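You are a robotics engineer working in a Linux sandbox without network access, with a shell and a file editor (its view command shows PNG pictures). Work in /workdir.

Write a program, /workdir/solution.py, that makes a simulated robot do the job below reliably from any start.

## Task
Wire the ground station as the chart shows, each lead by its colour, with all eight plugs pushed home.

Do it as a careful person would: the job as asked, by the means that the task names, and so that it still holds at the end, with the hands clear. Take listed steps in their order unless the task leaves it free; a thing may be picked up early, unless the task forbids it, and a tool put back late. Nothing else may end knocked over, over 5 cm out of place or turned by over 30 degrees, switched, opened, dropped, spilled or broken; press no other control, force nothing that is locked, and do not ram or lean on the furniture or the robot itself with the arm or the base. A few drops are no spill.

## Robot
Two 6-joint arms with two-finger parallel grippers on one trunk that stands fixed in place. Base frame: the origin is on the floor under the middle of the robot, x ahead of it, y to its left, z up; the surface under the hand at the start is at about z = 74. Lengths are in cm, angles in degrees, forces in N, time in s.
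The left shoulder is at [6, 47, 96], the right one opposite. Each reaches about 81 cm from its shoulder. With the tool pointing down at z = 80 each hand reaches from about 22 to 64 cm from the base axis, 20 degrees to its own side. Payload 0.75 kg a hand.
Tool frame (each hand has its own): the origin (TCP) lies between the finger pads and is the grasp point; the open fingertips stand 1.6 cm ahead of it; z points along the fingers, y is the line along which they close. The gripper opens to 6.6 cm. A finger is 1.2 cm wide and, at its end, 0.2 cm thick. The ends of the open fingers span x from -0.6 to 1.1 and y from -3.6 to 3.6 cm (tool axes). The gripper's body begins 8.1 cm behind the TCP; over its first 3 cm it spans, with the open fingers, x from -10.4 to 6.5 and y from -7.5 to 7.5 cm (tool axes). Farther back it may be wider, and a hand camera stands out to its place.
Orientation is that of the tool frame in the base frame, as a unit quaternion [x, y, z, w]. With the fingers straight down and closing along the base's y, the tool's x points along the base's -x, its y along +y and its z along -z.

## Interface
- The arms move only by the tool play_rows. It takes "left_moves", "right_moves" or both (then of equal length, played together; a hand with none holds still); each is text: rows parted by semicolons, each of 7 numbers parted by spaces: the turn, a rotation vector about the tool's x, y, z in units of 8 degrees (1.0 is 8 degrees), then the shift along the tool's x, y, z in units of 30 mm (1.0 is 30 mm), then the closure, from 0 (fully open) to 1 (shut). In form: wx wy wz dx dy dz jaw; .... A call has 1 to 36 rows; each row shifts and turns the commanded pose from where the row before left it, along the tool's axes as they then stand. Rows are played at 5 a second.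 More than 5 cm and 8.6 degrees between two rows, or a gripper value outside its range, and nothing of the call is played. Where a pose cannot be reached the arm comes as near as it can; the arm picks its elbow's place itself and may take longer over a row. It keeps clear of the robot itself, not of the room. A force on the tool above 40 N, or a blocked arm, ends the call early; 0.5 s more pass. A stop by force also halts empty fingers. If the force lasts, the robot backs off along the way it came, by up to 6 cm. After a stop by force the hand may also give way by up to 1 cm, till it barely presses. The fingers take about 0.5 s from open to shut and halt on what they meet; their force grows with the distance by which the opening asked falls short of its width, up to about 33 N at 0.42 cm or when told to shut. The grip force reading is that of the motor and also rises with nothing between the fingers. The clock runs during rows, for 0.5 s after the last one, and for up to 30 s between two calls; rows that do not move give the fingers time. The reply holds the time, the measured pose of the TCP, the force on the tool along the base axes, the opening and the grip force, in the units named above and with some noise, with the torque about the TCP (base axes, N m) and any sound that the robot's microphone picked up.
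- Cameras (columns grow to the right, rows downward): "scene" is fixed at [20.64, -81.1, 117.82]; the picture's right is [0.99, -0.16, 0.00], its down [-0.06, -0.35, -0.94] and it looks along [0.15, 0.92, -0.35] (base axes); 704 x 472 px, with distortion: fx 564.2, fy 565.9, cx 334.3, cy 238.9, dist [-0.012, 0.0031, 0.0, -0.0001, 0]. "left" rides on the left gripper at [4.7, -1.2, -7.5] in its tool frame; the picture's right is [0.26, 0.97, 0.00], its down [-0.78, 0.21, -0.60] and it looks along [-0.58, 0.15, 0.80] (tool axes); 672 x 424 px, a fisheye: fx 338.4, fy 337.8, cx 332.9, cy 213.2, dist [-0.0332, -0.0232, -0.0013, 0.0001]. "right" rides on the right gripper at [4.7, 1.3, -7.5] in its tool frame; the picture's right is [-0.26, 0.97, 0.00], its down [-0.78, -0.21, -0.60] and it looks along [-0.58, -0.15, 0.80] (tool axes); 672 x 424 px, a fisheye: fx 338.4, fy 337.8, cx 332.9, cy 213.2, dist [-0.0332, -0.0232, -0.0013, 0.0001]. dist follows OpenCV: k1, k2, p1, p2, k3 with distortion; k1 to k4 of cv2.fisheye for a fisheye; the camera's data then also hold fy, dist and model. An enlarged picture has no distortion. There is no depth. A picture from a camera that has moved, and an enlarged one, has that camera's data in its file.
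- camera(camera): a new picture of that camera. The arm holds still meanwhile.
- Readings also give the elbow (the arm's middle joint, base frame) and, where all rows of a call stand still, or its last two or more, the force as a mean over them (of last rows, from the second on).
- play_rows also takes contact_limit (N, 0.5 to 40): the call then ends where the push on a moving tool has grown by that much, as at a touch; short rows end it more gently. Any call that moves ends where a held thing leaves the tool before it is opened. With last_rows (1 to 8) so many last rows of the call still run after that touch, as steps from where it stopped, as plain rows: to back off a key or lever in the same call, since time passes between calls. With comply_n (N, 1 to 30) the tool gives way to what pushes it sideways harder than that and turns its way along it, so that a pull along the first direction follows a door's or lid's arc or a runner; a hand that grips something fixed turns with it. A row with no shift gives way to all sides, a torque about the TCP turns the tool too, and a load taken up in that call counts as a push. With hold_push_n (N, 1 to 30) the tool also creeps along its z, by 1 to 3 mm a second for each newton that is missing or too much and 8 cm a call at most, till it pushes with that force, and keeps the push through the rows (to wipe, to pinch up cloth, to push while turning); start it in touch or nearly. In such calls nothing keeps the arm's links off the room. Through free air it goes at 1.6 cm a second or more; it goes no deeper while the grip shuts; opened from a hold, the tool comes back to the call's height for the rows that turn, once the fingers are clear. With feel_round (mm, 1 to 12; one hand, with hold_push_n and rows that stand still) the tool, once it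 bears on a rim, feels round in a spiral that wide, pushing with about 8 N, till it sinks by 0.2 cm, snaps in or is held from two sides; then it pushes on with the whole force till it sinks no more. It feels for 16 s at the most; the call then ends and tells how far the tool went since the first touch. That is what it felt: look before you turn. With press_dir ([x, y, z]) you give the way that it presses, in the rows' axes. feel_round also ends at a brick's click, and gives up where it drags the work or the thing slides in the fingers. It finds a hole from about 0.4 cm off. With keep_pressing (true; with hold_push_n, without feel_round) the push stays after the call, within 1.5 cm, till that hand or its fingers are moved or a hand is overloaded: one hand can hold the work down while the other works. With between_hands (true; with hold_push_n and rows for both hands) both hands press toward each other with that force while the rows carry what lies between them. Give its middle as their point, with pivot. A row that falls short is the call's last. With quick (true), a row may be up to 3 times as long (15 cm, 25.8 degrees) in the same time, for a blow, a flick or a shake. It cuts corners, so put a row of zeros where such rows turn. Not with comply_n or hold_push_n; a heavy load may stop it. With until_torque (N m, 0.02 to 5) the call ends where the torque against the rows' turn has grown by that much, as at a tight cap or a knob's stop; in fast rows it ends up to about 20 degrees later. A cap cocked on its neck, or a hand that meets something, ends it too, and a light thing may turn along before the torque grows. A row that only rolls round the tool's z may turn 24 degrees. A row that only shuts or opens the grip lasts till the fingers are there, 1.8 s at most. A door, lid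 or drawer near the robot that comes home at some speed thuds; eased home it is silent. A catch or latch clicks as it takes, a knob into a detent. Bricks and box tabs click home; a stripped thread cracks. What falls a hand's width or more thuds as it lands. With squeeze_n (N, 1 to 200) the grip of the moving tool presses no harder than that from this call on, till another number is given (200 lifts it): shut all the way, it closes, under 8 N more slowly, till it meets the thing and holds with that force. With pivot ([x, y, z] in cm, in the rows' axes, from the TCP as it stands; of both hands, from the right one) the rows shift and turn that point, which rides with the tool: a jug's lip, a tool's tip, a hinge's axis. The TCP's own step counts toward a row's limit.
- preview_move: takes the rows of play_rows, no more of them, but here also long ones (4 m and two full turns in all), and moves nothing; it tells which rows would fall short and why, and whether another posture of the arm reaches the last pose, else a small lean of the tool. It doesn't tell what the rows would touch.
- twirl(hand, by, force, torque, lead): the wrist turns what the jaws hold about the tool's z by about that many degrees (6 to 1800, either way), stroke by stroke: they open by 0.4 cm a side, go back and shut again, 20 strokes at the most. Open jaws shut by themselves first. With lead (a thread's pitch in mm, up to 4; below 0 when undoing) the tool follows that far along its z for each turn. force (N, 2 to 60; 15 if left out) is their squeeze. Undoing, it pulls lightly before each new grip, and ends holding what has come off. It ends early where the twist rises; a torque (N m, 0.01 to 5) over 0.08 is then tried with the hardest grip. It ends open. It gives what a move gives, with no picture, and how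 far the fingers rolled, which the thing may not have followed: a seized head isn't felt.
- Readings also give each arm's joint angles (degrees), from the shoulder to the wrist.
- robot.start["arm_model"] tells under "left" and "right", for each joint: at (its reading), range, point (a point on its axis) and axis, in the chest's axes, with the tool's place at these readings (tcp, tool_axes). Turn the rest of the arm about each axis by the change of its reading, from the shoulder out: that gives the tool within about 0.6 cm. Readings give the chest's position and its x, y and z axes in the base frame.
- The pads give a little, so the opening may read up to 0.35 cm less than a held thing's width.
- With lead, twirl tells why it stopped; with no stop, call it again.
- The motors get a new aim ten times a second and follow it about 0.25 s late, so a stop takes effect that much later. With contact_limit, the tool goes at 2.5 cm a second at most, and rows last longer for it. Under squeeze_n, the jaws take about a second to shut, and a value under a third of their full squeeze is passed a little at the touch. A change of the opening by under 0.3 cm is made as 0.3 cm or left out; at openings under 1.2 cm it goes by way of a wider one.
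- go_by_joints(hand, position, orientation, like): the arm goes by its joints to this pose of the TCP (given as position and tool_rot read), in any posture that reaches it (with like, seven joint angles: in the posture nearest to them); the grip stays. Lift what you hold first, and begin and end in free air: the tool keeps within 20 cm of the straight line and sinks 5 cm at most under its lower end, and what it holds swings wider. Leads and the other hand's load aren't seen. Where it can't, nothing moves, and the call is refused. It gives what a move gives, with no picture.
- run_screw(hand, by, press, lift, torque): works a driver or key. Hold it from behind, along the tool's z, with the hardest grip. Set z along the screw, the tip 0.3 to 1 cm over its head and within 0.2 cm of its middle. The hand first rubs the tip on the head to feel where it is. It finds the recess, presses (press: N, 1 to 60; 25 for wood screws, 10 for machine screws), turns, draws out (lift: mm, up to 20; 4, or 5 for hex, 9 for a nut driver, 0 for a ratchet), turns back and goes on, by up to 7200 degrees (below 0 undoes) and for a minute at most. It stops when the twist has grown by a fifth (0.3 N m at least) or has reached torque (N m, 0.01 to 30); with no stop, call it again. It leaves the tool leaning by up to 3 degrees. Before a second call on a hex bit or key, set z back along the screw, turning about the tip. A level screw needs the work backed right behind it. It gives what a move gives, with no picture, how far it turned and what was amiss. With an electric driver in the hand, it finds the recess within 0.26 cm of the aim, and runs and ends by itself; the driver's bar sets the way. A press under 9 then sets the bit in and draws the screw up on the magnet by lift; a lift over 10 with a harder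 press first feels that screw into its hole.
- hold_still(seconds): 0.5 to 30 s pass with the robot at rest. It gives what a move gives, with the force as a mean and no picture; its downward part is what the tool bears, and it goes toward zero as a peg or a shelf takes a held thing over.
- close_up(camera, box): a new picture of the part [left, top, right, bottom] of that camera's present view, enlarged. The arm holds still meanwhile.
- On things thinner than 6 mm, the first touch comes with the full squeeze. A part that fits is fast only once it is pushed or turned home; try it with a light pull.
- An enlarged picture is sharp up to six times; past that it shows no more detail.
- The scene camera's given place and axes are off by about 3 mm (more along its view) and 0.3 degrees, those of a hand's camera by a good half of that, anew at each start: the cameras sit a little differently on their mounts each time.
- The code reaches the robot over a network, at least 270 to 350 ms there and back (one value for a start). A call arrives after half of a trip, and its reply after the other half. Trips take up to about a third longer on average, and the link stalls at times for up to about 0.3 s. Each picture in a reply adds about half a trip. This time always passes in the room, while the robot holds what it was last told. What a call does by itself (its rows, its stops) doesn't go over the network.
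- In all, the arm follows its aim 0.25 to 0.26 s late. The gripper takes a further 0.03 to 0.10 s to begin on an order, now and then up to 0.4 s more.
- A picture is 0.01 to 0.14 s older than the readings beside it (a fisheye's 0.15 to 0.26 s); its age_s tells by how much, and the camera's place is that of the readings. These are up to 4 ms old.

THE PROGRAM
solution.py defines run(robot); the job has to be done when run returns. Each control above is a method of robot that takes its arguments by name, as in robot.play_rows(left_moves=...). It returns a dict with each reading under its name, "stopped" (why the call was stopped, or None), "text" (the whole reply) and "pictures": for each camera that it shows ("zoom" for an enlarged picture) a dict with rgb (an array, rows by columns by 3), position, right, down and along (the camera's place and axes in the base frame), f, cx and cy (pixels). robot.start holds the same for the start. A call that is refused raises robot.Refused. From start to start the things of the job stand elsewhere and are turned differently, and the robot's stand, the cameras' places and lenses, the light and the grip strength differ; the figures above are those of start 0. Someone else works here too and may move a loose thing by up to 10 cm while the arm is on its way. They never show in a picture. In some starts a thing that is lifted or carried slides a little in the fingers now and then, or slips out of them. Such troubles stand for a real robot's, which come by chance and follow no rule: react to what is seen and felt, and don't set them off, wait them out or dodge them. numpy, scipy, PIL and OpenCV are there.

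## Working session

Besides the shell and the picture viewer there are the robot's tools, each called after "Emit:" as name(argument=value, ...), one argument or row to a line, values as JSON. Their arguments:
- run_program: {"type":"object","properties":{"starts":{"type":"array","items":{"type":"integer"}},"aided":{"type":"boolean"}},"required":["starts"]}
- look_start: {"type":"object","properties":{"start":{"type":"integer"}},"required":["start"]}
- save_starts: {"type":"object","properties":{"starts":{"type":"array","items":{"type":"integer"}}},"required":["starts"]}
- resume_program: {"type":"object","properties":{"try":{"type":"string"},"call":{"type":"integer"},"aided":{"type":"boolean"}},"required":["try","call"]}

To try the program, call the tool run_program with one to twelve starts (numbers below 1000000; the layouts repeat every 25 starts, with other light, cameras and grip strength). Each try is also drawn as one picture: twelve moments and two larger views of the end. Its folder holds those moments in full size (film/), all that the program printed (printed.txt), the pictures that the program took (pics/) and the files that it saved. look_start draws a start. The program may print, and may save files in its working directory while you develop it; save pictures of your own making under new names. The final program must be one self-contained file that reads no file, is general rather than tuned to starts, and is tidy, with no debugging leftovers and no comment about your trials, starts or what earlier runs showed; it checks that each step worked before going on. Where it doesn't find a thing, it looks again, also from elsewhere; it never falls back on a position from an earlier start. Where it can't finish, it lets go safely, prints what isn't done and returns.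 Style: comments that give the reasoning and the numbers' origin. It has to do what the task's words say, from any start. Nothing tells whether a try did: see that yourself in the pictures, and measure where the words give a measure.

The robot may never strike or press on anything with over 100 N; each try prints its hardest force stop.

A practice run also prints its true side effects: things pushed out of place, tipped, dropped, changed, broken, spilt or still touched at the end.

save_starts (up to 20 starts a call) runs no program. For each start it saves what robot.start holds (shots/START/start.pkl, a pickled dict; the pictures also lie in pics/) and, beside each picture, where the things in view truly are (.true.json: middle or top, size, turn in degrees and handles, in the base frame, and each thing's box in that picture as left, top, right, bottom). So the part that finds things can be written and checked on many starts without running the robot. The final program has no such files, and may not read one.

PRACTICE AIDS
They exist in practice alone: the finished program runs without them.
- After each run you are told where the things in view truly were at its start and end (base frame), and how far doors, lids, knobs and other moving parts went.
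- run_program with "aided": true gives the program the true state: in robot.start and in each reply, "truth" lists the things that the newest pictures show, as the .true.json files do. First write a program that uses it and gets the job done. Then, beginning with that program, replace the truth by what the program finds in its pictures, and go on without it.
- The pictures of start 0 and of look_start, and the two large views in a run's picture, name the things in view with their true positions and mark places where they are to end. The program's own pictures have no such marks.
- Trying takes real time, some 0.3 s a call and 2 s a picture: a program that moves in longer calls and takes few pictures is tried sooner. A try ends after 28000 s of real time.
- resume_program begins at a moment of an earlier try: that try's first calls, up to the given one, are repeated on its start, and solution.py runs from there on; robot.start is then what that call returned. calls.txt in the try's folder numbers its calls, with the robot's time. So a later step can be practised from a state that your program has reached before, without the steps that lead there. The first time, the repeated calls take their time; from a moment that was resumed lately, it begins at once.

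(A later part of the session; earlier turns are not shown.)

```bash
cd /workdir; sed -n 1,420p dev/part2.py
```

```text
# ---------------------------------------------------------------- grips, room and cords
# Costs are on one scale: 1 is a small drawback, RELAY is the trouble of laying a plug elsewhere first, BURIAL that of
# getting one out from under a seated cord, and CRAMPED that of a grip for which the fingers have to push things aside.
RELAY, BURIAL, CRAMPED = 12, 20, 30

# A grip: by how much the fingers lean toward the pin, where along the body the TCP is, its cost, and whether the hand
# is turned about. A plug can be pushed home only if the fingers lean forward, which keeps the gripper off the boxes,
# and if the tips stay behind the body's front. The other grips just move a plug that lies awkwardly.
Grip = namedtuple("Grip", "tilt along cost turn", defaults=(0,))
PLUGGING_GRIPS = [Grip(25, -0.3, 0), Grip(15, -0.6, 0.5), Grip(35, -0.35, 1)]
GRIPS = PLUGGING_GRIPS + [Grip(0, 0.3, 2), Grip(-25, 0.6, 4), Grip(0, -0.3, 5, 180)]

# What the hands keep out of, as pairs of corners: the board, the aerials and chart behind, and the boxes.
STATION_BOXES = [([BOARD_X[0], BOARD_Y[0], -9], [BOARD_X[1], BOARD_Y[1], BOARD_Z]),
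                 ([4, BOARD_Y[0], 0], [30, BOARD_Y[1], 11]),
                 *(([0, box.right, 0], [BOX_DEPTH, box.left, box.top]) for box in BOXES)]

# How far apart each lead's sockets are. The lead with the widest span has the least slack.
SPAN = {colour: abs(SOCKETS[a] - SOCKETS[b]) for colour, (a, b) in WIRING.items()}
TAUT = frozenset(WIRING[max(SPAN, key=SPAN.get)])

# The two sockets of the lead whose cord passes before a socket; none passes the outermost ones.
PASSING = {socket: frozenset(ends) for socket, ends in product(SOCKETS, WIRING.values())
           if min(map(SOCKETS.get, ends)) < SOCKETS[socket] < max(map(SOCKETS.get, ends))}

# A plug in plain view matches its stencil by 0.75 to 1; a knot of cord or a patch of shade by 0.6 at most.
SURE, POSSIBLE = 0.68, 0.45

Plug = namedtuple("Plug", "colour pose score")
Seat = namedtuple("Seat", "pose arm grip")
# A step takes a plug from the table, or from the socket source, either into a socket or to a spot on the table.
Step = namedtuple("Step", "cost plug arm grip socket spot source hoist", defaults=(None, None, None, False))


def backed(tool, distance):
    return tool @ frame(shift=[0, 0, -distance])


def pointing(tilt):
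    """The tool's axes with the fingers down and leaning forward by tilt."""
    return turned("y", 180 - tilt)


@cache
def hand_on_plug(grip):
    """The tool's pose in the frame of a lying plug, with the fingertips on the table beside its body."""
    axes = turned("z", grip.turn) @ pointing(grip.tilt)
    return frame(axes, [grip.along, 0, -BODY_WIDE - (FINGER[:2] @ axes.T)[:, 2].min()])


def lean_of(plug):
    """The pitch and roll with which a hand should follow a loose plug. A slight lean is within the fit's noise, and
    the pads square up a slight roll; with more than this the gripper would come too near the table."""
    _, pitch, roll = Rotation.from_matrix(plug[:3, :3]).as_euler("ZYX", degrees=True)
    lean = np.array([pitch, (roll + 45) % 90 - 45])
    return np.clip(lean, [-10, -20], 20) * (np.abs(lean) > [8, 15])


def in_socket(socket, gap=0.0, roll=0.0):
    """A plug's pose on a socket's axis, with this gap between its body and the face."""
    return frame(turned("x", roll), socket_centre(socket) - [BODY_LONG + gap, 0, 0])


def plug_box(socket):
    """The room that a seated plug takes up, with its boot and the stiff first bit of cord."""
    return socket_centre(socket) - [4.5, 0.8, 0.8], socket_centre(socket) + 0.8


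@cache
def gripper_sweep(grip):
    """Points of the gripper, 3 cm open, on its way down to a plug, in the plug's frame. The extent of its body is
    that of the robot's description."""
    finger = np.vstack([np.linspace(a, b, 8) for a, b in combinations(FINGER, 2)]) + [0, 1.5, 0]
    body = grid(np.linspace(-10.4, 6.5, 10), np.linspace(-7.5, 7.5, 9), [-8.1])
    gripper = np.vstack([finger, finger * [1, -1, 1], body])
    return np.vstack([place(backed(hand_on_plug(grip), back), gripper) for back in (0, 2, 4)])


def clearance(points, boxes):
    """How far these points stay from the boxes, up to 1 cm; below 0 by as much as they reach into one."""
    low, high = np.array(boxes).transpose(1, 0, 2)[:, :, None]
    points = points[((points > low.min(0) - 1) & (points < high.max(0) + 1)).all(1)]
    beyond = np.maximum(low - points, points - high)
    return (np.linalg.norm(np.maximum(beyond, 0), axis=-1) + np.minimum(beyond.max(-1), 0)).min(initial=1.0)


def hits_station(pose, grip):
    """Whether this grip on a lying plug would be more than a brush with the station, which the soft arm allows."""
    return clearance(place(pose, gripper_sweep(grip)), STATION_BOXES) < -0.6


def cord_between(a, b):
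    """Where a cord will run, seen from above, in steps of 1 cm. It is stiff enough to leave both plugs straight
    backward, so it is taken as the Bezier curve that does so and has its length."""
    t = np.linspace(0, 1, 41)[:, None]
    for bulge in range(30, 0, -2):
        p, q = place(a, [[-BODY_LONG - BOOT - back, 0, 0] for back in (0, bulge)])[:, :2]
        r, s = place(b, [[-BODY_LONG - BOOT - back, 0, 0] for back in (bulge, 0)])[:, :2]
        points = (1 - t) ** 3 * p + 3 * (1 - t) ** 2 * t * q + 3 * (1 - t) * t ** 2 * r + t ** 3 * s
        run = np.cumsum(np.linalg.norm(np.diff(points, axis=0, prepend=points[:1]), axis=1))
        if run[-1] < CORD_LENGTH:
            break
    return np.stack([np.interp(np.arange(CORD_LENGTH), run, part) for part in points.T], 1)


def side_of(plug, pose):
    """Whether a pose is to the left of a plug and of the cord that runs straight back from it."""
    return (pose[:3, 3] - plug[:3, 3]) @ plug[:3, 1] > 0


def cover(pose, plug, end):
    """From 0 to 1, how surely a plug's half of its cord comes between fingers that take another plug at this pose.
    The open fingers need 1.8 cm to each side; the farther along the cord, the less well its course is known."""
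    run = np.arange(CORD_LENGTH / 2, dtype=int)
    cord = cord_between(plug, shifted(plug, -30) if end is None else end)[run]
    local = place(inverse(pose), np.column_stack([cord, 0 * run]))[:, :2]
    distance = np.linalg.norm(local - np.clip(local, [-3, 0], [1, 0]), axis=1)
    return (ramp(distance, 3.2 + 0.12 * run, 1.8 + 0.04 * run) * np.interp(run, [10, 18], [1, 0.6])).max()


def hindrance(pose, socket, end):
    """From 0 to 1, how much a plug in this socket, with its cord running to the pose end, bars a lying plug."""
    room = clearance(place(pose, gripper_sweep(PLUGGING_GRIPS[0])), [plug_box(socket)])
    return max(cover(pose, in_socket(socket), end), ramp(room, 1.0, 0.3))


def under_taut_cord(pose):
    """What is added to that where the taut lead is in at both ends. Its cord then runs low, some 11 cm before the
    face, and has no slack to give when it is caught; it also sweeps over the table on its way there."""
    low, high = sorted(SOCKETS[socket] for socket in TAUT)
    return (low - 5 < pose[1, 3] < high + 5) * (0.15 + 0.25 * ramp(pose[0, 3], -9, -13))


def in_sight(view, camera, places):
    """At which of these places a plug would be wholly in view, and ten pixels wide or more."""
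    local = place(inverse(camera), places[:, None] + grid([-2.5, 0, 2], [-1.5, 1.5], [0]))
    return view.shows(local).all(1) & (np.linalg.norm(local[:, 0], axis=1) < min(44, 2 * camera[2, 3]))


def posture_cost(arm, *tools):
    """A stretched arm aims and pushes badly, a straight wrist whirls, and the last joint ends at 175 degrees."""
    postures = [arm.posture(tool) for tool in tools]
    spare, room, bend, *_ = np.min(postures, 0)
    if spare < 0 or room < 0 or max(abs(posture.roll) for posture in postures) > 165:
        return np.inf
    return 12 * ramp(spare, 4, 0) ** 2 + 4 * ramp(room, 2, 0) + 4 * ramp(bend, 16, 6) + (40 if bend < 5 else 0)


def roll_for(arm, socket, tool_on_plug):
    """The pins are round, so a hand may reach farther by rolling a plug toward its own shoulder.
    Gives the cost of the best roll, and that roll."""
    def cost(roll):
        return abs(roll) / 6 + posture_cost(arm, *(in_socket(socket, gap, roll) @ tool_on_plug for gap in (0, 4)))
    return min((cost(roll), roll) for roll in -arm.sign * np.arange(0, 26, 2.5))


@cache
def socket_cost(arm, grip, socket):
    return roll_for(arm, socket, hand_on_plug(grip))[0]


def cheapest(steps):
    return min(filter(None, steps), key=lambda step: step.cost, default=None)


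# ---------------------------------------------------------------- what to do next
class Bench:
    """What is known of the leads, and which step is the best one from there."""

    def __init__(self, arms):
        self.arms, self.loose, self.seated = arms, [], {}
        self.failures, self.relays, self.hoists, self.refusals = Counter(), Counter(), Counter(), Counter()
        # How much of each cell is not bare table. What hasn't been seen counts as if a cord lay every 5 cm.
        self.clutter = np.full(np.round((TableMap.HIGH - TableMap.LOW) / TableMap.CELL).astype(int), 0.08, np.float32)

    def free_sockets(self, colour):
        return [socket for socket in WIRING[colour] if socket not in self.seated]

    def other_end(self, plug):
        loose = [other.pose for other in self.loose if other.colour == plug.colour and other is not plug]
        seated = [self.seated[socket].pose for socket in WIRING[plug.colour] if socket in self.seated]
        return next(iter(loose + seated), None)

    def mistrust(self, aim, arm, grip):
        """After a failure another grip is tried first, and after some more the other arm."""
        return 3 * self.failures[aim, arm, grip] + 2 * sum(self.failures[aim, arm, other] for other in GRIPS)

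    def grip_cost(self, arm, pose, grip):
        """The cost of taking or leaving a lying plug so; infinite where it can't be done."""
        tool = pose @ hand_on_plug(grip)
        cost = grip.cost + posture_cost(arm, tool, backed(tool, 7))
        if cost == np.inf:
            return cost
        room = clearance(place(pose, gripper_sweep(grip)), STATION_BOXES + [plug_box(socket) for socket in self.seated])
        if room < 0 and hits_station(pose, grip):
            return np.inf
        return cost + 6 * ramp(room, 0.8, 0.1) + CRAMPED * (room < 0.1)

    def blocker(self, pose, grip):
        """The socket, if any, whose plug leaves the fingers no room to take a lying plug so."""
        sweep = place(pose, gripper_sweep(grip))
        return next((socket for socket in self.seated if clearance(sweep, [plug_box(socket)]) < 0.05), None)

    def curtained(self, socket, filled):
        """A socket that has twice refused its plug is taken to have the passing lead's cord drawn across its mouth."""
        return self.refusals[socket] >= 2 and socket in PASSING and PASSING[socket] <= set(filled)

    def obstacle(self, step):
        """The socket, if any, whose plug has to come out before this step."""
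        if step.source:
            return None
        if self.refusals[step.socket] == 2 and self.curtained(step.socket, self.seated):
            self.refusals[step.socket] += 1  # so that the lead makes way only once
            return min(PASSING[step.socket], key=lambda end: abs(SOCKETS[end] - SOCKETS[step.socket]))
        return self.blocker(step.plug.pose, step.grip)

    def within_reach(self):
        return [plug for plug in self.loose
                if any(self.grip_cost(arm, plug.pose, grip) < np.inf for grip, arm in product(GRIPS, self.arms))]

    def direct_steps(self, plug):
        """For each socket that it can go straight into, the best way to take a plug there."""
        steps = []
        for arm, grip in product(self.arms, PLUGGING_GRIPS):
            sockets = [socket for socket in self.free_sockets(plug.colour) if socket_cost(arm, grip, socket) < np.inf]
            if sockets and (taking := self.grip_cost(arm, plug.pose, grip)) < np.inf:
                for socket in sockets:
                    cost = taking + socket_cost(arm, grip, socket) + self.mistrust(socket, arm, grip)
                    steps.append(Step(cost, plug, arm, grip, socket))
        return {step.socket: step for step in sorted(steps, key=lambda step: -step.cost)}

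    def best_order(self, plugs):
        """Seated cords arch over the table, and a plug under one can't be taken out, so all orders of seating these
        plugs are weighed. Gives the best one's cost, its first plug, the direct step for that if there is one, and
        how much each plug is barred before and after that step."""
        direct = [self.direct_steps(plug) for plug in plugs]

        def loose_end(colour, left):
            return min((k for k in left if plugs[k].colour == colour), default=None)

        @cache
        def barred_by(k, socket, end, both_in):
            far_end = in_socket(MATE[socket]) if both_in else None if end is None else plugs[end].pose
            return hindrance(plugs[k].pose, socket, far_end)

        def barred(k, filled, left):
            return (TAUT <= filled) * under_taut_cord(plugs[k].pose) + sum(
                barred_by(k, socket, loose_end(COLOUR_OF[socket], left), MATE[socket] in filled) for socket in filled)

        @cache
        def step_cost(k, socket, end):
            cost = min(direct[k][socket].cost if socket in direct[k] else np.inf, RELAY)
            if end is not None:
                # Ends that change sides put a loop into the cord, and from two thirds of its length on it drags.
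                aside = plugs[k].pose[1, 3] - plugs[end].pose[1, 3]
                cost += 3 * (aside * (SOCKETS[socket] - SOCKETS[MATE[socket]]) < 0)
                cost += 0.5 * max(0, apart(in_socket(socket), plugs[end].pose) - 26)
            return cost

        @cache
        def rest(filled, left):
            # A lead with one end in lies less surely than one with both.
            half_done = 0.3 * sum(MATE[socket] not in filled for socket in filled)
            return min(((half_done + BURIAL * (barred(k, filled, left) + self.curtained(socket, filled))
                         + step_cost(k, socket, loose_end(plugs[k].colour, left - {k}))
                         + rest(filled | {socket}, left - {k})[0], k, socket)
                        for k in left for socket in WIRING[plugs[k].colour] if socket not in filled),
                       default=(0, None, None))

        filled, left = frozenset(self.seated), frozenset(range(len(plugs)))
        cost, first, socket = rest(filled, left)
        before = [barred(k, filled, left) for k in range(len(plugs))]
        after = [0 if k == first else barred(k, filled | {socket}, left - {first}) for k in range(len(plugs))]
        return cost, first, direct[first].get(socket), before, after

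    def crowding(self, x, y):
        """The cost of a place for what lies within 2.5 cm round it; a single cord there costs about 3."""
        row, column = (([x, y] - TableMap.LOW) / TableMap.CELL).astype(int)
        return 40 * self.clutter[row - 25:row + 25, column - 22:column + 23].mean()

    def spots(self, plug, arm, grip, within):
        """The places at which this arm could leave the plug, as (cost, pose), best first. It is left pointing at the
        station, unless the grip leans backward and can only turn it half the way."""
        others, end = [other for other in self.loose if other is not plug], self.other_end(plug)
        spots = []
        for x, y, yaw in grid(np.arange(-21, -6, 2), np.arange(-30, 30, 1.5), [0] if grip.tilt >= 0 else [-80, 80]):
            spot = lying(x, y, yaw)
            cost = self.crowding(x, y) + posture_cost(arm, spot @ hand_on_plug(grip)) + 0.05 * apart(spot, plug.pose)
            cost += RELAY * ramp(min((apart(spot, other.pose) for other in others), default=np.inf), 6, 2)
            # The farther from the sockets, the less sure is where the cords will come to lie.
            cost += 0.3 * max(0, -11 - x)
            # A cord that is laid across another is dragged along when that one is spread out to its sockets.
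            # One that is laid across its own other end drags that along at once.
            crossed = [other for other in others if side_of(other.pose, plug.pose) != side_of(other.pose, spot)]
            cost += sum(RELAY if other.colour == plug.colour else SPAN[other.colour] / 4 for other in crossed)
            # Pushed more than 10 cm back along itself, a cord buckles into a loop that flips the released plug.
            ahead, aside, _ = place(inverse(plug.pose), spot[:3, 3])
            cost += RELAY * ramp(ahead, -9, -12) * ramp(abs(aside), 9, 4)
            # The cord has to reach, with its bends.
            span = 0 if end is None else apart(spot, end)
            if cost < np.inf and 4 < apart(spot, plug.pose) < within and span < CORD_LENGTH - 7:
                spots.append((cost + 0.5 * max(0, span - 24), spot))
        return sorted(spots, key=lambda spot: spot[0])

    def best_relay(self, plug, arm, grip, cost=0.0, within=np.inf):
        """The step that leaves a plug where the rest of the job goes best; its cost includes that of the rest."""
        others, end = [other for other in self.loose if other is not plug and other.score > SURE], self.other_end(plug)

        def step_to(spot_cost, spot):
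            spot_cost += self.grip_cost(arm, spot, grip) + 6 * sum(cover(other.pose, spot, end) for other in others)
            if spot_cost >= 2 * CRAMPED:
                return None
            rest = self.best_order(others + [plug._replace(pose=spot)])[0]
            return Step(cost + spot_cost + rest, plug, arm, grip, spot=spot)

        # First places a plug's length apart are weighed, then all round the best of them.
        spots, coarse = self.spots(plug, arm, grip, within), []
        for spot_cost, spot in spots:
            if len(coarse) < 30 and all(apart(spot, other) > 3.5 for _, other in coarse):
                coarse.append((spot_cost, spot))
        best = cheapest(starmap(step_to, coarse))
        return best and cheapest(step_to(spot_cost, spot) for spot_cost, spot in spots if apart(spot, best.spot) < 3.5)

    def relay(self, plug, cost=0.0):
        """The best way, with either arm, to lay a loose plug elsewhere."""
        steps = []
        for arm in self.arms:
            taking, grip = min((self.grip_cost(arm, plug.pose, grip) + self.mistrust(plug.colour, arm, grip), grip)
                               for grip in GRIPS)
            if taking < np.inf:
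                steps.append(self.best_relay(plug, arm, grip, cost + taking))
        return cheapest(steps)

    def vacate(self, socket):
        """The step that pulls a seated plug and lays it on the table."""
        seat = self.seated.pop(socket)
        step = self.best_relay(Plug(COLOUR_OF[socket], seat.pose, 1), seat.arm, seat.grip)
        self.seated[socket] = seat
        return step and step._replace(source=socket)

    def fetch_lost(self, most):
        """A plug that isn't within reach on the table lies or hangs elsewhere. Its own cord is the handle to it,
        unless that has been tried most times already."""
        for colour, sockets in WIRING.items():
            loose = [plug for plug in self.within_reach() if plug.colour == colour]
            seated = self.seated.keys() & sockets
            if len(loose) + len(seated) == 1 and self.hoists[colour] < most:
                self.hoists[colour] += 1
                if step := self.relay(*loose) if loose else self.vacate(*seated):
                    return step._replace(hoist=True)
        return None

    def choose(self):
        """The first step of the best order, or one that first takes a plug out of harm's way, if that pays."""
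        plugs = self.within_reach()
        if not plugs:
            return None
        plugs = [plug for plug in plugs if plug.score > SURE] or [max(plugs, key=lambda plug: plug.score)]
        total, first, direct, before, after = self.best_order(plugs)
        threatened = [k for k in range(len(plugs)) if after[k] > before[k] + 0.25]
        note("order", round(total, 1), plugs[first].colour, round(plugs[first].pose[1, 3]), direct and (direct.socket, round(direct.cost, 1)), np.round(before, 1), np.round(after, 1))
        if direct and direct.cost < RELAY and not threatened:
            return direct
        # Each carry may hook cords into each other, so it has to pay, and a second one of the same lead more so.
        relay = cheapest(self.relay(plugs[k], BURIAL * before[k] + 2 + 4 * self.relays[plugs[k].colour])
                         for k in (first, *threatened))
        note("relay", relay and round(relay.cost, 1))
        return relay if not direct or relay and relay.cost < total + max(0, direct.cost - RELAY) else direct


# ---------------------------------------------------------------- the job
class Job:
    """Carries the steps out, with one arm at a time while the other waits aside."""
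    # The 1.4 cm body reads 1.3 between the yielding pads; less is a miss, more is a cord or the body's diagonal.
    NARROW, WIDE = 1.1, 1.5
    # A seated plug's gap to the face is seen to about 0.05 cm. One that a cord has tugged at may stand off by 0.2,
    # and one that hasn't snapped in by 0.35 or more.
    HOME_GAP = 0.15
    # A pin whose tip is this far behind the face has got past the socket's rim.
    ENTERED = 0.25
    # Where a loose plug may be looked for.
    PLACES = grid(np.arange(-26, -1, 2), np.arange(-40, 41, 2), [BODY_WIDE])

    def __init__(self, robot):
        self.robot = robot
        station = self.find_station()
        self.arms = [Arm(robot, side, station) for side in ("right", "left")]
        self.bench = Bench(self.arms)
        # The arm at work, its step, and the pose of the plug in its hand (in the tool's frame).
        self.arm, self.step, self.held = None, None, None
        # The force that is read while the arm runs freely, and how many steps in a row have failed.
        self.friction, self.misses = np.zeros(3), 0
        # Poses at which a plug is likely, and those at which one was seen but none could be taken.
        self.hints, self.duds = [], []
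        # Sockets whose plug has yet to be looked at, one whose plug has to make way, and cords met over each colour.
        self.unchecked, self.in_the_way, self.snags = set(), None, Counter()
        # Poses from which a hand overlooks the table and the station, each with the places that it shows.
        poses = [frame(pointing(0), at) for at in grid([-24, -19, -14, -10], np.arange(-30, 31, 6), [24])]
        self.lookouts = [(arm, pose, in_sight(arm.lens, pose @ arm.mount, self.PLACES))
                         for arm, pose in product(self.arms, poses)
                         if arm.posture(pose).spare > 0 and arm.posture(pose).bend > 10]

    def park(self, arm):
        """High up on its own side, a hand is clear of the leads and of the other arm."""
        arm.move(arm.base @ frame(pointing(0), [30, 36 * arm.sign, TABLE_Z + 26]), step=2.8)

    def use(self, arm):
        if arm is not self.arm:
            self.park(next(other for other in self.arms if other is not arm))
            self.arm = arm

    # ------------------------------------------------------------ finding the station
    def station_pictures(self):
        yield self.robot.start["pictures"]["scene"]
        for camera in ("scene", "right", "left"):
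            yield self.robot.camera(camera=camera)["pictures"][camera]

    def find_station(self):
```

```bash
cd /workdir; sed -n 420,960p dev/part2.py
```

```text
    def find_station(self):
        """The station's pose in the base frame, from the first picture that matches it over a good part."""
        for picture in self.station_pictures():
            view, camera = View(picture), pose_of_camera(picture)
            prior = inverse(camera) @ search_station(view, camera)
            if view.fisheye is None:
                # Here the doubt is the search's grid; for a hand's camera it is the hand's own pose.
                fit = fit_station(view, prior, spread(1.5, 1.5, 0.5, 0.3, 0.3, 3), np.zeros(3))
            else:
                fit = fit_station(view, prior, spread(1, 1, 1, 4, 4, 4), inverse(prior)[:3, 3])
            station, (count, share) = camera @ fit.pose, matched(fit)
            note("station", station[:3, 3], round(heading(station), 1), matched(fit, "ring"), matched(fit, "board", "box"))
            if count >= 60 and share > 0.5:
                return frame(turned("z", heading(station)), [*station[:2, 3], TABLE_Z])
        raise Failed("the station is not to be seen")

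    def orient(self, blockers=()):
        """Take a whole picture and put the arm's readings right by the station in it. That takes a third of a
        ring and as much of the board; with less in view the arm goes on by what it has learnt so far."""
        arm, blockers = self.arm, list(blockers)
        for socket, seat in self.bench.seated.items():
            blockers += plug_cloud(COLOUR_OF[socket], seat.pose)
        view = arm.look(blockers)
        doubt = arm.doubt
        # A poor match may mean that the arm is farther off than was thought.
        for more_doubt, share in ((0, 0.75), (arm.FAULTS / 8, 0.6)):
            arm.doubt = doubt + more_doubt
            fit = fit_station(view, inverse(arm.camera), arm.pose_doubt, arm.pose[:3, 3])
            rings, board = matched(fit, "ring"), matched(fit, "board")
            note("orient", share, np.round([*rings, *board], 2), fit.step, round(surprise(fit.step, arm.pose_doubt), 1), "sd", np.sqrt(np.diag(fit.doubt)))
            if min(rings[0], board[0]) >= 12 and rings[1] > share and surprise(fit.step, arm.pose_doubt) < 25:
                arm.learn(fit)
                return view
        note("orient BAD")
        arm.doubt = doubt
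        return view

    def take_bearings(self):
        """An arm is first put right from high up, where its camera sees most of the sockets."""
        arm, sockets = self.arm, np.array([socket_centre(socket) for socket in SOCKETS])
        poses = [pose for owner, pose, _ in self.lookouts if owner is arm]
        poses.sort(key=lambda pose: -arm.lens.shows(place(inverse(pose @ arm.mount), sockets), 0.1).sum())
        for pose in poses[:5]:
            if not arm.oriented:
                arm.move(pose, step=2.8, opening=OPEN)
                self.orient()

    def find_socket(self, view, socket, plug):
        """Put the arm's readings right by what shows of a socket, past a plug at this pose, in an enlarged view.
        Tells whether the socket was made out."""
        arm, edges = self.arm, socket_outline(socket, True)
        view.blockers += plug_cloud(COLOUR_OF[socket], inverse(arm.camera) @ plug)
        fit = fit_outline(view, inverse(arm.camera), lambda _: edges, arm.pose_doubt, (0.3, 0.2, 0.12, 0.06, 0.06),
                          arm.pose[:3, 3], margin=0.006)
        SHOW(view, fit)
        count, share = matched(fit)
        found = count >= 8 and share > 0.6 and surprise(fit.step, arm.pose_doubt) < 40
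        note("mouth", "ok" if found else "BAD", list(fit.shares.values()), fit.step)
        if found:
            arm.learn(fit)
        return found

    # ------------------------------------------------------------ finding plugs
    def spot_plugs(self):
        """Bring the list of loose plugs up to date with what the hand sees of the table."""
        view, bench = self.orient(), self.bench
        table = TableMap(view, self.arm.camera)
        bench.clutter[table.seen] = 1 - likeness(table.rgb, "green")[table.seen]
        plugs = []
        for colour in filter(bench.free_sockets, WIRING):
            known = [plug for plug in bench.loose if plug.colour == colour]
            found = []
            for score, pose in table.plugs(colour):
                # A find gains by being where a plug was seen before, and loses by each try that came to nothing.
                score += 0.2 * any(plug.score > SURE and apart(plug.pose, pose) < 1.5 for plug in known)
                found.append(Plug(colour, pose, score - 0.15 * sum(apart(dud, pose) < 1.5 for dud in self.duds)))
            # One that this view doesn't show is still where it was, unless a better one has turned up.
            unseen = [plug._replace(score=min(plug.score, SURE + 0.01)) for plug in known
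                      if not in_sight(view, self.arm.camera, plug.pose[None, :3, 3])[0]]
            kept = []
            for plug in sorted(found + unseen, key=lambda plug: -plug.score):
                if plug.score > POSSIBLE and all(apart(plug.pose, other.pose) > 2 for other in kept):
                    kept.append(plug)
            plugs += kept[:len(bench.free_sockets(colour))]
        bench.loose = sorted(plugs, key=lambda plug: plug.pose[1, 3])
        note("loose", " ".join(f"{p.colour}({p.pose[0, 3]:.0f},{p.pose[1, 3]:.0f},{heading(p.pose):.0f}:{p.score:.2f})" for p in bench.loose))

    def search(self):
        """Look over the table till no plug is missing, each time from where most is to be gained. Plugs are
        likeliest in a strip along the station and near the hints, and unlikely where a view has been."""
        x, y, _ = self.PLACES.T
        chance = 0.1 + np.exp(-0.5 * ((x + 8) / 5) ** 2) * (np.abs(y) < 31)
        for hint in self.hints:
            chance += 15 * np.exp(-0.5 * (np.linalg.norm(self.PLACES - hint[:3, 3], axis=1) / 3) ** 2)
        lookouts = list(self.lookouts)
        for views in range(16):
            found = sum(plug.score > SURE for plug in self.bench.loose)
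            if found + len(self.bench.seated) == len(SOCKETS):
                self.hints = []
                break
            # Six views cover the table. What is hidden then may come to light as the other plugs are moved.
            if found and views >= 6:
                break
            gains = [chance[seen].sum() * (1.3 if arm is self.arm else 1) for arm, _, seen in lookouts]
            arm, pose, seen = lookouts.pop(np.argmax(gains))
            chance[seen] *= 0.1
            self.use(arm)
            arm.move(pose, step=2.8, opening=OPEN)
            self.spot_plugs()

    def forget(self, colour):
        """A lead that is handled moves at both ends, so these have to be looked for anew."""
        self.hints += [plug.pose for plug in self.bench.loose if plug.colour == colour]
        self.bench.loose = [plug for plug in self.bench.loose if plug.colour != colour]

    def cord_across(self, view, colour, pose):
        """The socket whose cord, in this enlarged view, runs over a lying plug or hangs between the fingers."""
        seated, to_camera = self.bench.seated, inverse(self.arm.camera)
        parts = plug_cloud(colour, to_camera @ pose)

        def areas(cord, along, across, height):
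            """How many square cm of a zone round the plug have this cord's colour, on the plug and off it."""
            zone = place(pose, grid(np.arange(*along, 0.1), np.arange(-across, across, 0.1), [height]))
            zone = place(to_camera, zone[zone[:, 0] < -1.2])  # any nearer, the station's own colours would count
            zone = zone[view.shows(zone)]
            if not len(zone):
                return 0.0, 0.0
            # The sheen on a black plug is as colourless as a white cord, but darker.
            rgb = view.sample(view.pixels(zone))
            area = 0.01 * (likeness(rgb, cord) > 0.5) * (cord != "white" or rgb[:, 1] > 150)
            # The pin and the blurred outline pass for black or white, so they count on neither side.
            on_plug = np.any([covered(zone, part, -0.012) for part in parts[:2]], 0)
            return area[on_plug].sum(), area[~np.any([covered(zone, part, 0.012) for part in parts], 0)].sum()

        for socket in sorted(seated, key=lambda socket: abs(SOCKETS[socket] - pose[1, 3])):
            over, beside = areas(COLOUR_OF[socket], (-2.3, 1.4), 2, BODY_WIDE)
            if COLOUR_OF[socket] == colour:
                # The plug's own cord doesn't show against it, only where it goes on ahead.
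                over = areas(colour, (1.4, 3), 1.4, 0)[1]
            # A cm of cord takes up 0.4 square cm. Over 14 cm from the face all cords lie flat.
            end = in_socket(MATE[socket]) if MATE[socket] in seated else None
            if over > 0.2 or beside > 0.7 and pose[0, 3] > -14 and hindrance(pose, socket, end) > 0.2:
                note("SNAG", socket, over, beside)
                return socket
        return None

    # ------------------------------------------------------------ taking and leaving plugs
    def holding(self):
        return self.held is not None and self.NARROW < self.arm.opening < self.WIDE

    def hand(self):
        """The tool's pose in the plug's frame for this step's grip, with the plug midway between the pads."""
        return hand_on_plug(self.step.grip) @ frame(shift=[0, -self.arm.middle, 0])

    def aim_at(self, colour, pose, opening):
        """Bring the open fingers over a plug that is within a few mm of this pose. Gives the enlarged view
        from there and the plug's pose as it shows in that."""
        arm = self.arm
        arm.move(backed(pose @ self.hand(), 3), step=0.7, opening=opening)
        view = arm.look(close_on=np.vstack(plug_cloud(colour, pose)[:3]))
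        prior, reaches = inverse(arm.camera) @ pose, (0.5, 0.3, 0.2, 0.1, 0.06)
        fit, share = fit_plug(view, colour, prior, spread(0.4, 0.4, 0.15, 5, 3, 4), reaches=reaches)
        if share < 0.6 and not self.step.source:
            # The stiff cord may hold a loose plug's tail up, or twist it onto an edge.
            starts = [[0, 0, 0.2, roll, pitch, 0] for roll, pitch in ((-25, 0), (25, 0), (45, 0), (0, 15), (0, -15))]
            propped, its_share = fit_plug(view, colour, prior, spread(0.5, 0.4, 0.2, 30, 12, 5), starts, reaches)
            if its_share > max(0.5, share + 0.1) and any(lean_of(arm.camera @ propped.pose)):
                fit, share = propped, its_share
        return view, arm.camera @ fit.pose if share > 0.35 else pose

    def grasp(self, pose, seen):
        """Close the fingers on a plug, with the roll and pitch of pose and the place and heading of seen."""
        arm, hand = self.arm, self.hand()
        tool = frame(turned("z", heading(seen) - heading(pose)) @ pose[:3, :3], seen[:3, 3]) @ hand
        # Aimed a little low, the soft arm rests the fingertips lightly on the table.
        arm.move(backed(tool, 1), shifted(tool, z=-0.15), step=0.5, free=False)
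        held, self.friction = inverse(arm.pose) @ seen, arm.force
        note("down", np.round(arm.force, 1), np.round((inverse(tool) @ arm.pose)[:3, 3], 2))
        if apart(arm.pose, tool) > 1.2:
            raise Failed("the hand does not get to the plug")
        arm.set_opening(0)
        note("width", arm.opening)
        # The pads leave the plug only its place in their plane, and its pitch.
        pitch = turn_between(inverse(hand), held)[1]
        self.held = frame(hand[:3, :3].T @ turned("y", pitch), [held[0, 3], arm.middle, held[2, 3]])

    def approach(self, plug):
        """Look again from just above a plug, as it may have been moved. Gives its pose, and whether its heading
        is in doubt: one that is propped on cords looks turned another way from each side."""
        bench, grip = self.bench, self.step.grip
        self.arm.move(backed(plug.pose @ hand_on_plug(grip), 7), step=2.5, opening=4.0)
        self.spot_plugs()
        near = [other.pose for other in bench.loose if other.colour == plug.colour and apart(other.pose, plug.pose) < 2]
        askew = bool(near) and abs(heading(inverse(near[0]) @ plug.pose)) > 25
        if not near or askew and self.misses < 2:
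            self.hints.append(plug.pose)
            if self.misses >= 2:
                self.duds.append(plug.pose)
            raise Failed("the plug is not where it was seen")
        pose = lying(*near[0][:2, 3], heading(plug.pose)) if askew else near[0]
        if bench.blocker(pose, grip) or hits_station(pose, grip):
            raise Failed("the fingers have no room")
        return pose, askew

    def pick(self, plug):
        arm, bench, grip = self.arm, self.bench, self.step.grip
        pose, askew = self.approach(plug)
        view, seen = self.aim_at(plug.colour, pose, 5.0 if askew else 3.0)
        # A seated cord in the way is twice dodged by drawing the plug aside; then that lead has to make way.
        snag = self.cord_across(view, plug.colour, seen)
        self.snags[plug.colour] += bool(snag)
        if snag and (self.snags[plug.colour] == 3 or snag in TAUT and TAUT <= bench.seated.keys()):
            self.in_the_way = snag
            raise Failed("a cord stays over the plug")
        # The hand leans with a plug that doesn't lie flat; rolled, it stays higher by what its lower finger sinks.
        pitch, roll = lean_of(seen)
        leaning = pose @ frame(turned("YX", [pitch, roll]))
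        note("lean", round(pitch), round(roll), bench.grip_cost(arm, leaning, grip))
        if bench.grip_cost(arm, leaning, grip) < CRAMPED:
            self.grasp(leaning, shifted(seen, z=1.5 * abs(np.radians(roll))))
        else:
            self.grasp(pose, seen)
        if arm.opening < self.NARROW:
            self.duds.append(pose)
            raise Failed("the fingers missed the plug")
        self.forget(plug.colour)
        if askew or not self.holding() or snag and self.snags[plug.colour] < 5:
            # A cord that is caught between the fingers springs back once they have drawn the plug aside and opened.
            relay = bench.best_relay(plug._replace(pose=pose), arm, grip, within=7)
            note("DRAG", relay and relay.spot[:2, 3])
            arm.move(shifted(arm.pose, z=1.5), step=0.6)
            self.lay_down(relay.spot if relay else shifted(pose, x=-4), 1.5)
            raise Failed("the plug had to be drawn clear first")
        # Up to above the seated plugs, and back from them.
        arm.move(shifted(arm.pose, z=1.5), shifted(arm.pose, x=min(0, -9 - plug.pose[0, 3]), z=6.5), step=1.2)

    def unplug(self, plug, socket):
        arm = self.arm
        arm.move(backed(plug.pose @ hand_on_plug(self.step.grip), 6), step=2.0, opening=4.0)
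        self.orient()
        self.grasp(plug.pose, self.aim_at(plug.colour, plug.pose, 3.0)[1])
        del self.bench.seated[socket]
        self.unchecked.discard(socket)
        self.forget(plug.colour)
        if arm.opening < self.NARROW:
            raise Failed("the socket is empty")
        self.pull_out(socket)
< truncated lines 248-253 >
...under the hand, some
        12 cm beside the spot. The hand points forward, so that the arm reaches that high and the cord hangs from
        the boot without a kink."""
        def cost(top):
            x, y, _ = top[:3, 3]
            return posture_cost(self.arm, top) + self.bench.crowding(x - 4, y) + 0.3 * abs(abs(y - spot[1, 3]) - 12)

        top = min((frame(pointing(60), at) for at in grid([-8, -12, -16], np.arange(-30, 31, 2), [CORD_LENGTH + 3])),
                  key=cost)
        note("HOIST", top[:3, 3])
        self.arm.move(top, step=1.2)
        self.hints.append(lying(*top[:2, 3], 0))
        # Lowered backward, the hanging plug comes to lie with its pin toward the station.
        self.arm.move(shifted(top, x=-10, z=-16), step=1.2)

    def lay_down(self, spot, height=6.5):
        tool = spot @ inverse(self.held)
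        # A plug that sits high between the pads leaves the fingertips to meet the table first.
        tool = shifted(tool, z=max(0, -place(tool, FINGER[:2])[:, 2].min()))
        self.arm.move(shifted(tool, z=height), step=min(1.5, height / 2))
        self.arm.move(shifted(tool, z=1), shifted(tool, z=0.05), step=0.5, free=False)
        self.hints.append(spot)
        self.let_go()
        self.withdraw()

    def let_go(self):
        """Open no wider than the next socket's plug allows. A plug left in a socket is seated only once checked."""
        arm = self.arm
        if socket := self.socket_entered():
            self.bench.seated[socket] = Seat(in_socket(socket, 0, self.turn_at(socket)[0]), arm, self.step.grip)
            self.unchecked.add(socket)
        self.held = None
        arm.set_opening(np.clip(arm.opening + 1, 2.4, OPEN))
        arm.move(backed(arm.pose, 3.5), step=1.0)

    def withdraw(self):
        self.arm.move(shifted(backed(self.arm.pose, 3), x=-1, z=3), step=1.5)

    # ------------------------------------------------------------ plugging in
    def tip(self, socket):
        """The held plug's tip, from the middle of the socket's mouth."""
        length = BODY_LONG + PINS[COLOUR_OF[socket]].length
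        return place(self.arm.pose @ self.held, [length, 0, 0]) - socket_centre(socket)

    def turn_at(self, socket, roll=0.0):
        """By how much the held plug is turned from standing square in the socket."""
        return turn_between(in_socket(socket, 0, roll), self.arm.pose @ self.held)

    def tool_at(self, socket, tip, roll, trim=(0, 0, 0)):
        """The tool's pose that puts the held plug's tip there; trim turns the plug about its tip."""
        pin = PINS[COLOUR_OF[socket]].length
        plug = nudged(in_socket(socket, pin, roll), [0, 0, 0, *trim], np.array([BODY_LONG + pin, 0, 0]))
        return shifted(plug, *tip) @ inverse(self.held)

    def socket_entered(self):
        """The socket in which the held plug's pin is, if any."""
        if self.held is not None and self.arm.opening > self.NARROW:
            for socket in WIRING[self.step.plug.colour]:
                if self.tip(socket)[0] > self.ENTERED and np.linalg.norm(self.tip(socket)[1:]) < 1:
                    return socket
        return None

    def roll_at(self, socket):
        """The roll with which the plug, as it now sits in the hand, can be pushed home."""
        cost, roll = roll_for(self.arm, socket, inverse(self.held))
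        leading_edge = place(in_socket(socket, 0, roll) @ inverse(self.held), np.linspace(FINGER[1], FINGER[2], 20))
        if cost == np.inf or clearance(leading_edge, STATION_BOXES) < 0.05:
            raise Failed("the plug sits badly in the fingers")
        return roll

    def sight(self, socket):
        """From one enlarged picture, the plug's pose in the hand and the hand's place before the socket; the
        camera's own faults drop out between the two. Tells whether the socket was made out."""
        arm, colour = self.arm, COLOUR_OF[socket]
        if not self.holding():
            raise Failed("the plug has left the fingers")
        plug, ring = plug_cloud(colour, arm.pose @ self.held)[:3], disc(0, RING) + socket_centre(socket)
        view, prior = arm.look(close_on=np.vstack([*plug, ring])), inverse(arm.mount) @ self.held
        # It may have slid or swivelled between the pads: mostly by a little, else by a lot.
        starts = grid([0, -0.4, 0.4], [0], [0, -0.3, 0.3], [0], [0], [0])
        fit, share = fit_plug(view, colour, prior, spread(0.4, 0.2, 0.4, 1, 6, 1.5), starts)
        if share < 0.45:
            starts = grid([0, -0.7, 0.7], [0], [0, -0.5, 0.5], [0], [0, -15, 15], [0])
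            wider, its_share = fit_plug(view, colour, prior, spread(0.7, 0.2, 0.5, 1, 15, 1.5), starts)
            if its_share > share + 0.08:
                fit, share = wider, its_share
        if share > 0.3:
            self.held = arm.mount @ fit.pose
            arm.middle = self.held[1, 3]
        return self.find_socket(view, socket, arm.pose @ self.held)

    def enter(self, socket):
        """Creep up to the mouth; tells whether the tip came to it within the 1.3 mm that its chamfer takes up."""
        for _ in range(8):
            tip = self.tip(socket)
            note("creep", tip, np.round(self.arm.force, 1))
            if tip[0] > -0.12:
                return np.linalg.norm(tip[1:]) < 0.13
            self.arm.creep(np.array([0.2, *np.clip(-0.8 * tip[1:], -0.12, 0.12), 0, 0, 0]))
        return False

    def strain(self, socket, roll, way):
        """Push (way 1) or pull (-1) the held plug along the socket's axis, keeping it square, with ever more force
        up to the 30 N that a push fit may need. Yields the force and the tip's place after each step."""
        arm, trim, extra = self.arm, np.zeros(3), np.zeros(3)
        for force in range(2, 31, 2):
            # The force is read with the friction of the running joints on top; at 40 N the robot would stop.
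            wanted, before = self.friction * [way, way, 1] - [way * force, 0, 0], self.tip(socket)
            if np.linalg.norm(wanted) > 38:
                return
            # Once the pin is inside, the socket knows best where it belongs.
            inside = before[0] > 0.3
            aim = before if inside else [max(before[0], 0.1), 0, 0]
            arm.press(self.tool_at(socket, aim, roll, trim), extra + [way * force, 0, 0], way)
            tip, turn = self.tip(socket), self.turn_at(socket, roll)
            # Half of what is amiss in the plug's turn, and in the force while it stands, is made up for next time.
            trim = np.clip(trim - 0.5 * turn, -1.5, 1.5)
            if tip[0] > 0.3 and abs(tip[0] - before[0]) < 0.06:
                extra = np.clip(extra + 0.5 * (arm.force - wanted), -10, 10)
            note("push" if way > 0 else "pull", force, tip, np.round(arm.force, 1), np.round(turn, 1), np.round(extra, 1))
            yield force, tip

    def push(self, socket, roll):
        """Tells whether the plug snapped home, or at least went all the way."""
        arm, before, self.friction = self.arm, self.arm.sounds.copy(), self.arm.force
        with suppress(Failed):
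            for force, tip in self.strain(socket, roll, 1):
                # A pin that has found its hole slides in under a few N.
                on_rim, slipped_off = force >= 6 and tip[0] < 0.2, np.abs(tip[1:]).max() > 0.4
                if arm.sounds["snap"] > before["snap"] or on_rim or slipped_off:
                    break
        # Take the load off, or the arm would spring forward as the fingers open.
        arm.press(arm.pose, np.zeros(3))
        # After a stop by force the robot backs off, which may draw the plug out again.
        heard = arm.sounds - before
        return heard["snap"] > heard["pop"] or self.tip(socket)[0] > PINS[COLOUR_OF[socket]].length - 0.15

    def pull_out(self, socket):
        pulls = self.strain(socket, self.turn_at(socket)[0], -1)
        while self.tip(socket)[0] > self.ENTERED:
            if next(pulls, None) is None:
                self.arm.press(self.arm.pose, np.zeros(3), -1)
                raise Failed("the plug sticks in the socket")
        self.arm.move(shifted(self.arm.pose, x=-2.5), step=0.5)

    def insert(self, socket):
        arm, roll = self.arm, self.roll_at(socket)
        # Down from above the seated cords, then straight on; from 2 cm away the plug doesn't hide the hole.
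        arm.move(*(self.tool_at(socket, tip, roll) for tip in ([-5, 0, 3], [-3.5, 0, 0], [-2, 0, 0])), step=1.5)
        self.orient(plug_cloud(COLOUR_OF[socket], arm.pose @ self.held))
        sighted = self.sight(socket)
        for _ in range(5):
            # Each try comes from behind, so that all joints already run the way they will have to.
            roll = self.roll_at(socket)
            arm.move(*(self.tool_at(socket, [x, 0, 0], roll) for x in (-2.3, -0.8)), step=0.4)
            sighted |= self.sight(socket)
            if not sighted:
                arm.doubt, arm.oriented = arm.doubt + arm.FAULTS / 4, False
                break
            # A pin that is more than a degree or two out of square jams.
            if np.abs(self.turn_at(socket, roll)[1:]).max() > 1.5 or not self.enter(socket):
                note("AGAIN", self.turn_at(socket, roll))
                continue
            if self.push(socket, roll):
                self.let_go()
                return
            note("RETRY")
            self.pull_out(socket)
        self.bench.refusals[socket] += 1
        raise Failed("the plug does not go in" if sighted else "the socket is not where it should be")

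    def check(self, socket):
        """Look at a seated plug from close by, in doubt twice. If it isn't home, gives the step that puts it right."""
        colour, seat, shifts = COLOUR_OF[socket], self.bench.seated[socket], []
        self.use(seat.arm)
        # One that has come loose stands off the face and droops.
        starts = [[-gap, 0, -0.03 * droop, 0, -droop, 0]
                  for gap, droop in ((0, 0), (0.35, 0), (0.7, 5), (0.7, 12), (1.1, 12), (1.1, 25))]
        for back in (6, 4):
            seat.arm.move(backed(seat.pose @ hand_on_plug(seat.grip), back), step=2.0, opening=4.0)
            self.orient()
            view = seat.arm.look(close_on=np.vstack(plug_cloud(colour, seat.pose)[:2]))
            self.find_socket(view, socket, seat.pose)
            prior = inverse(seat.arm.camera) @ seat.pose
            fit, share = fit_plug(view, colour, prior, spread(0.6, 0.1, 0.2, 5, 8, 3), starts)
            note("gap", socket, round(-fit.step[0], 2), round(share, 2))
            if share > 0.3:
                shifts.append(fit.step[:3])
                if -np.mean(shifts, 0)[0] < self.HOME_GAP:
                    return None
        pose = shifted(seat.pose, *shifts[-1]) if shifts else seat.pose
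        return Step(0, Plug(colour, pose, 1), seat.arm, seat.grip, socket, source=socket)

    # ------------------------------------------------------------ the loop
    def next_step(self):
        """What to do now; None when all is done, or nothing more can be."""
        bench = self.bench
        # Work on one plug may have loosened others, so all are looked at again after a pop and at the end.
        if sum(arm.sounds.pop("pop", 0) for arm in self.arms) or len(bench.seated) == len(SOCKETS):
            self.unchecked = set(bench.seated)
        while self.unchecked:
            nearest = min(self.unchecked, key=lambda socket: abs(SOCKETS[socket] - self.arm.pose[1, 3]))
            if step := self.check(nearest):
                return step
            self.unchecked.remove(nearest)
        self.search()
        blocking, self.in_the_way = self.in_the_way, None
        # A lost plug is fetched before more cords can come down on it; if that doesn't help, when all else is done.
        step = blocking and bench.vacate(blocking) or bench.fetch_lost(2) or bench.choose() or bench.fetch_lost(8)
        blocking = step and bench.obstacle(step)
        return blocking and bench.vacate(blocking) or step

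    def carry_out(self, step):
        note("=====", step.plug.colour, step.source or step.plug.pose[:2, 3], step.arm.side, step.grip.tilt, step.socket or step.spot[:2, 3])
        self.use(step.arm)
        self.take_bearings()
        if step.source:
            self.unplug(step.plug, step.source)
        else:
            self.pick(step.plug)
        if step.hoist:
            self.hoist(step.spot)
        if step.socket:
            self.insert(step.socket)
        else:
            self.bench.relays[step.plug.colour] += 1
            self.lay_down(step.spot)

    def put_back(self):
        """Lay the held plug where it came from, so that its cord lies as it did; elsewhere if that keeps failing."""
        arm, step, relay = self.arm, self.step, None
        arm.move(shifted(arm.pose, x=min(0, -8 - arm.pose[0, 3])), step=0.8)
        if step.source or self.misses > 1:
            relay = self.bench.best_relay(step.plug._replace(pose=arm.pose @ self.held), arm, step.grip)
        x, y, _ = step.plug.pose[:3, 3]
        self.lay_down(relay.spot if relay else lying(-9 if step.source else x, y, heading(step.plug.pose)))

    def recover(self):
        """Leave whatever is in the hand on the table, or at worst where it is, and get the hand clear."""
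        arm = self.arm
        for attempt in range(4):
            with suppress(Failed):
                if self.holding() and attempt < 2 and not self.socket_entered():
                    self.put_back()
                elif self.held is not None or arm.pose[2, 3] < 7:
                    self.hints.append(shifted(arm.pose, z=BODY_WIDE - arm.pose[2, 3]))
                    self.let_go()
                    self.withdraw()
                return

    def run(self):
        """Do the job and give the sockets that are left undone. Eight steps do it where nothing is in the way."""
        for _ in range(70):
            try:
                self.step = None
                self.step = self.next_step()
                if self.step is None:
                    break
                self.carry_out(self.step)
                self.misses = 0
            except Failed as reason:
                note("FAILED", reason)
                self.misses += 1
                if step := self.step:
                    self.bench.failures[step.socket or step.plug.colour, step.arm, step.grip] += 1
                if self.arm:
                    self.recover()
            if self.arm:
                self.arm.unwind()
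        for arm in self.arms:
            with suppress(Failed):
                self.park(arm)
        note("END", len(self.bench.seated))
        return [socket for socket in SOCKETS if socket not in self.bench.seated or socket in self.unchecked]


def run(robot):
    try:
        undone = Job(robot).run()
    except Failed as reason:
        print(f"Nothing was wired: {reason}.")
        return
    for socket in undone:
        print(f"Not done: the {COLOUR_OF[socket]} plug is not home in {socket}.")
```

```bash
cd /workdir; cat dev/t_plan.py; cat dev/t_opt.py; cat dev/story.sh; cat dev/wrapper.py; cat dev/build.py; ls /tmp/p13.txt
```

```text
import sys;sys.path.insert(0,'/workdir/dev')
import dbg,pickle,numpy as np,time,json
m=dbg.load();m.note=lambda *a:None;m.SHOW=lambda *a:None
class R:Refused=Exception
for n in map(int,sys.argv[1:]) if sys.argv[1:] else range(25):
    r=R();r.start=pickle.load(open(f'/workdir/shots/{n}/start.pkl','rb'));job=m.Job(r);b=job.bench;base=job.arms[0].base
    T=[t for t in json.load(open(f'/workdir/shots/{n}/pics/000_scene.true.json'))['things'] if 'plug' in t['name']]
    if len(T)!=8:print(n,'only',len(T));continue
    for t,c in zip(T,['red']*2+['black']*2+['yellow']*2+['white']*2):
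        P=base@m.frame(m.turned('z',t['yaw']+90),t['centre']);b.loose.append(m.Plug(c,m.lying(*P[:2,3],m.heading(P)),1))
    out=[];t0=time.time()
    for _ in range(14):
        if not b.loose:break
        before=b.best_order(b.loose)[3];s=b.choose()
        if s is None:out.append('NONE');break
        k=[i for i,p in enumerate(b.loose) if p is s.plug][0];b.loose.pop(k)
        tag=f'{s.plug.colour[0]}{s.plug.pose[1,3]:.0f}{s.arm.side[0].upper()}'+(f'!{before[k]:.1f}' if before[k]>0.05 else '')
        if s.socket:b.seated[s.socket]=m.Seat(m.in_socket(s.socket),s.arm,s.grip);out.append(tag+f'>{m.SOCKETS[s.socket]:.0f}'+(f'({s.cost:.0f})' if s.cost>4 else ''))
        else:b.loose.append(s.plug._replace(pose=s.spot));out.append('['+tag+f'>{s.spot[0,3]:.0f},{s.spot[1,3]:.0f}]')
    print(n,' '.join(out),round(time.time()-t0,1))
import sys;sys.path.insert(0,'/workdir/dev')
import dbg,pickle,numpy as np,time,json
m=dbg.load();m.note=lambda *a:None;m.SHOW=lambda *a:None
class R:Refused=Exception
n=int(sys.argv[1])
r=R();r.start=pickle.load(open(f'/workdir/shots/{n}/start.pkl','rb'));job=m.Job(r);b=job.bench;base=job.arms[0].base
T=[t for t in json.load(open(f'/workdir/shots/{n}/pics/000_scene.true.json'))['things'] if 'plug' in t['name']]
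for t,c in zip(T,['red']*2+['black']*2+['yellow']*2+['white']*2):
    P=base@m.frame(m.turned('z',t['yaw']+90),t['centre']);b.loose.append(m.Plug(c,m.lying(*P[:2,3],m.heading(P)),1))
for p in b.loose:print(p.colour,p.pose[:2,3],round(m.heading(p.pose)))
print(b.best_order(b.loose)[:2])
for k in map(int,sys.argv[2:]):
    plug=b.loose[k];arm=job.arms[1]
    taking,grip=min((b.grip_cost(arm,plug.pose,g),g) for g in m.GRIPS);print(k,taking,grip)
    others=[o for o in b.loose if o is not plug];end=b.other_end(plug);out={}
    for c,spot in b.spots(plug,arm,grip,np.inf):
        x,y=spot[:2,3]
        if x in(-7,-11,-15,-19) and y>=0 and y%3==0:
            c2=b.grip_cost(arm,spot,grip)+6*sum(m.cover(o.pose,spot,end) for o in others)
            out[x,y]=f'{c:.0f}+{c2:.0f}+{b.best_order(others+[plug._replace(pose=spot)])[0]:.0f}'
    print('    ',''.join(f'{y:>10}' for y in range(27,-1,-3)))
    for x in(-7,-11,-15,-19):print(f'{x:4}',''.join(f'{out.get((x,y),""):>10}' for y in range(27,-1,-3)))
#!/bin/bash
grep -E "=====|FAILED|SNAG|HOIST|RETRY|END|UNWIND|Error|heard: (pop|thud)|stopped" /workdir/runs/$1/log.txt | sed -E 's/===== //; s/  +/ /g; s/FAILED the /F:/; s/RECEIVER/RX/; s/RECORDER/REC/; s/MONITOR/MON/; s/POWER OUT/P/; s/right /R/; s/left /L/; s/TEXT //; s/heard: //; s/stopped in row.*(force|blocked).*/STOP \1/; s/plug is not where it was seen/moved/; s/plug had to be drawn clear first/drag/; s/(0\.[0-9][0-9])[0-9]*/\1/g; s/([0-9]\.[0-9][0-9])[0-9]+/\1/g' | cut -c1-60 | tr '\n' ';'; echo
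import sys; sys.path.insert(0,'/workdir/dev')
import dbg
def run(robot): dbg.run(robot)
"""Concatenate part1+part2, strip the development lines; writes dev/final.py"""
import re,ast,sys,os
src=''.join(open('/workdir/dev/'+f+os.environ.get('VER','')+'.py').read() for f in('part1','part2'))
out=[]
for l in src.splitlines():
    s=l.strip()
    if s.startswith(('note(','SHOW(','fit_outline.last')) or s.endswith('#DEV'):
        if out[-1].strip()=='except Failed as reason:':
            pass
        continue
    out.append(l)
txt='\n'.join(out)+'\n'
# unused exception names
lines=txt.splitlines()
for i,l in enumerate(lines):
    if l.strip()=='except Failed as reason:':
        ind=len(l)-len(l.lstrip());body=[]
        for k in lines[i+1:]:
            if k.strip() and len(k)-len(k.lstrip())<=ind:break
            body.append(k)
        if not any('reason' in b for b in body):lines[i]=l.replace(' as reason','')
        if not any(b.strip() for b in body):lines[i]+='\n'+' '*(ind+4)+'continue'
txt='\n'.join(lines)+'\n'
ast.parse(txt)
open('/workdir/dev/final.py','w').write(txt)
print(len(txt.splitlines()),'lines; longest',max(map(len,txt.splitlines())))
/tmp/p13.txt
```

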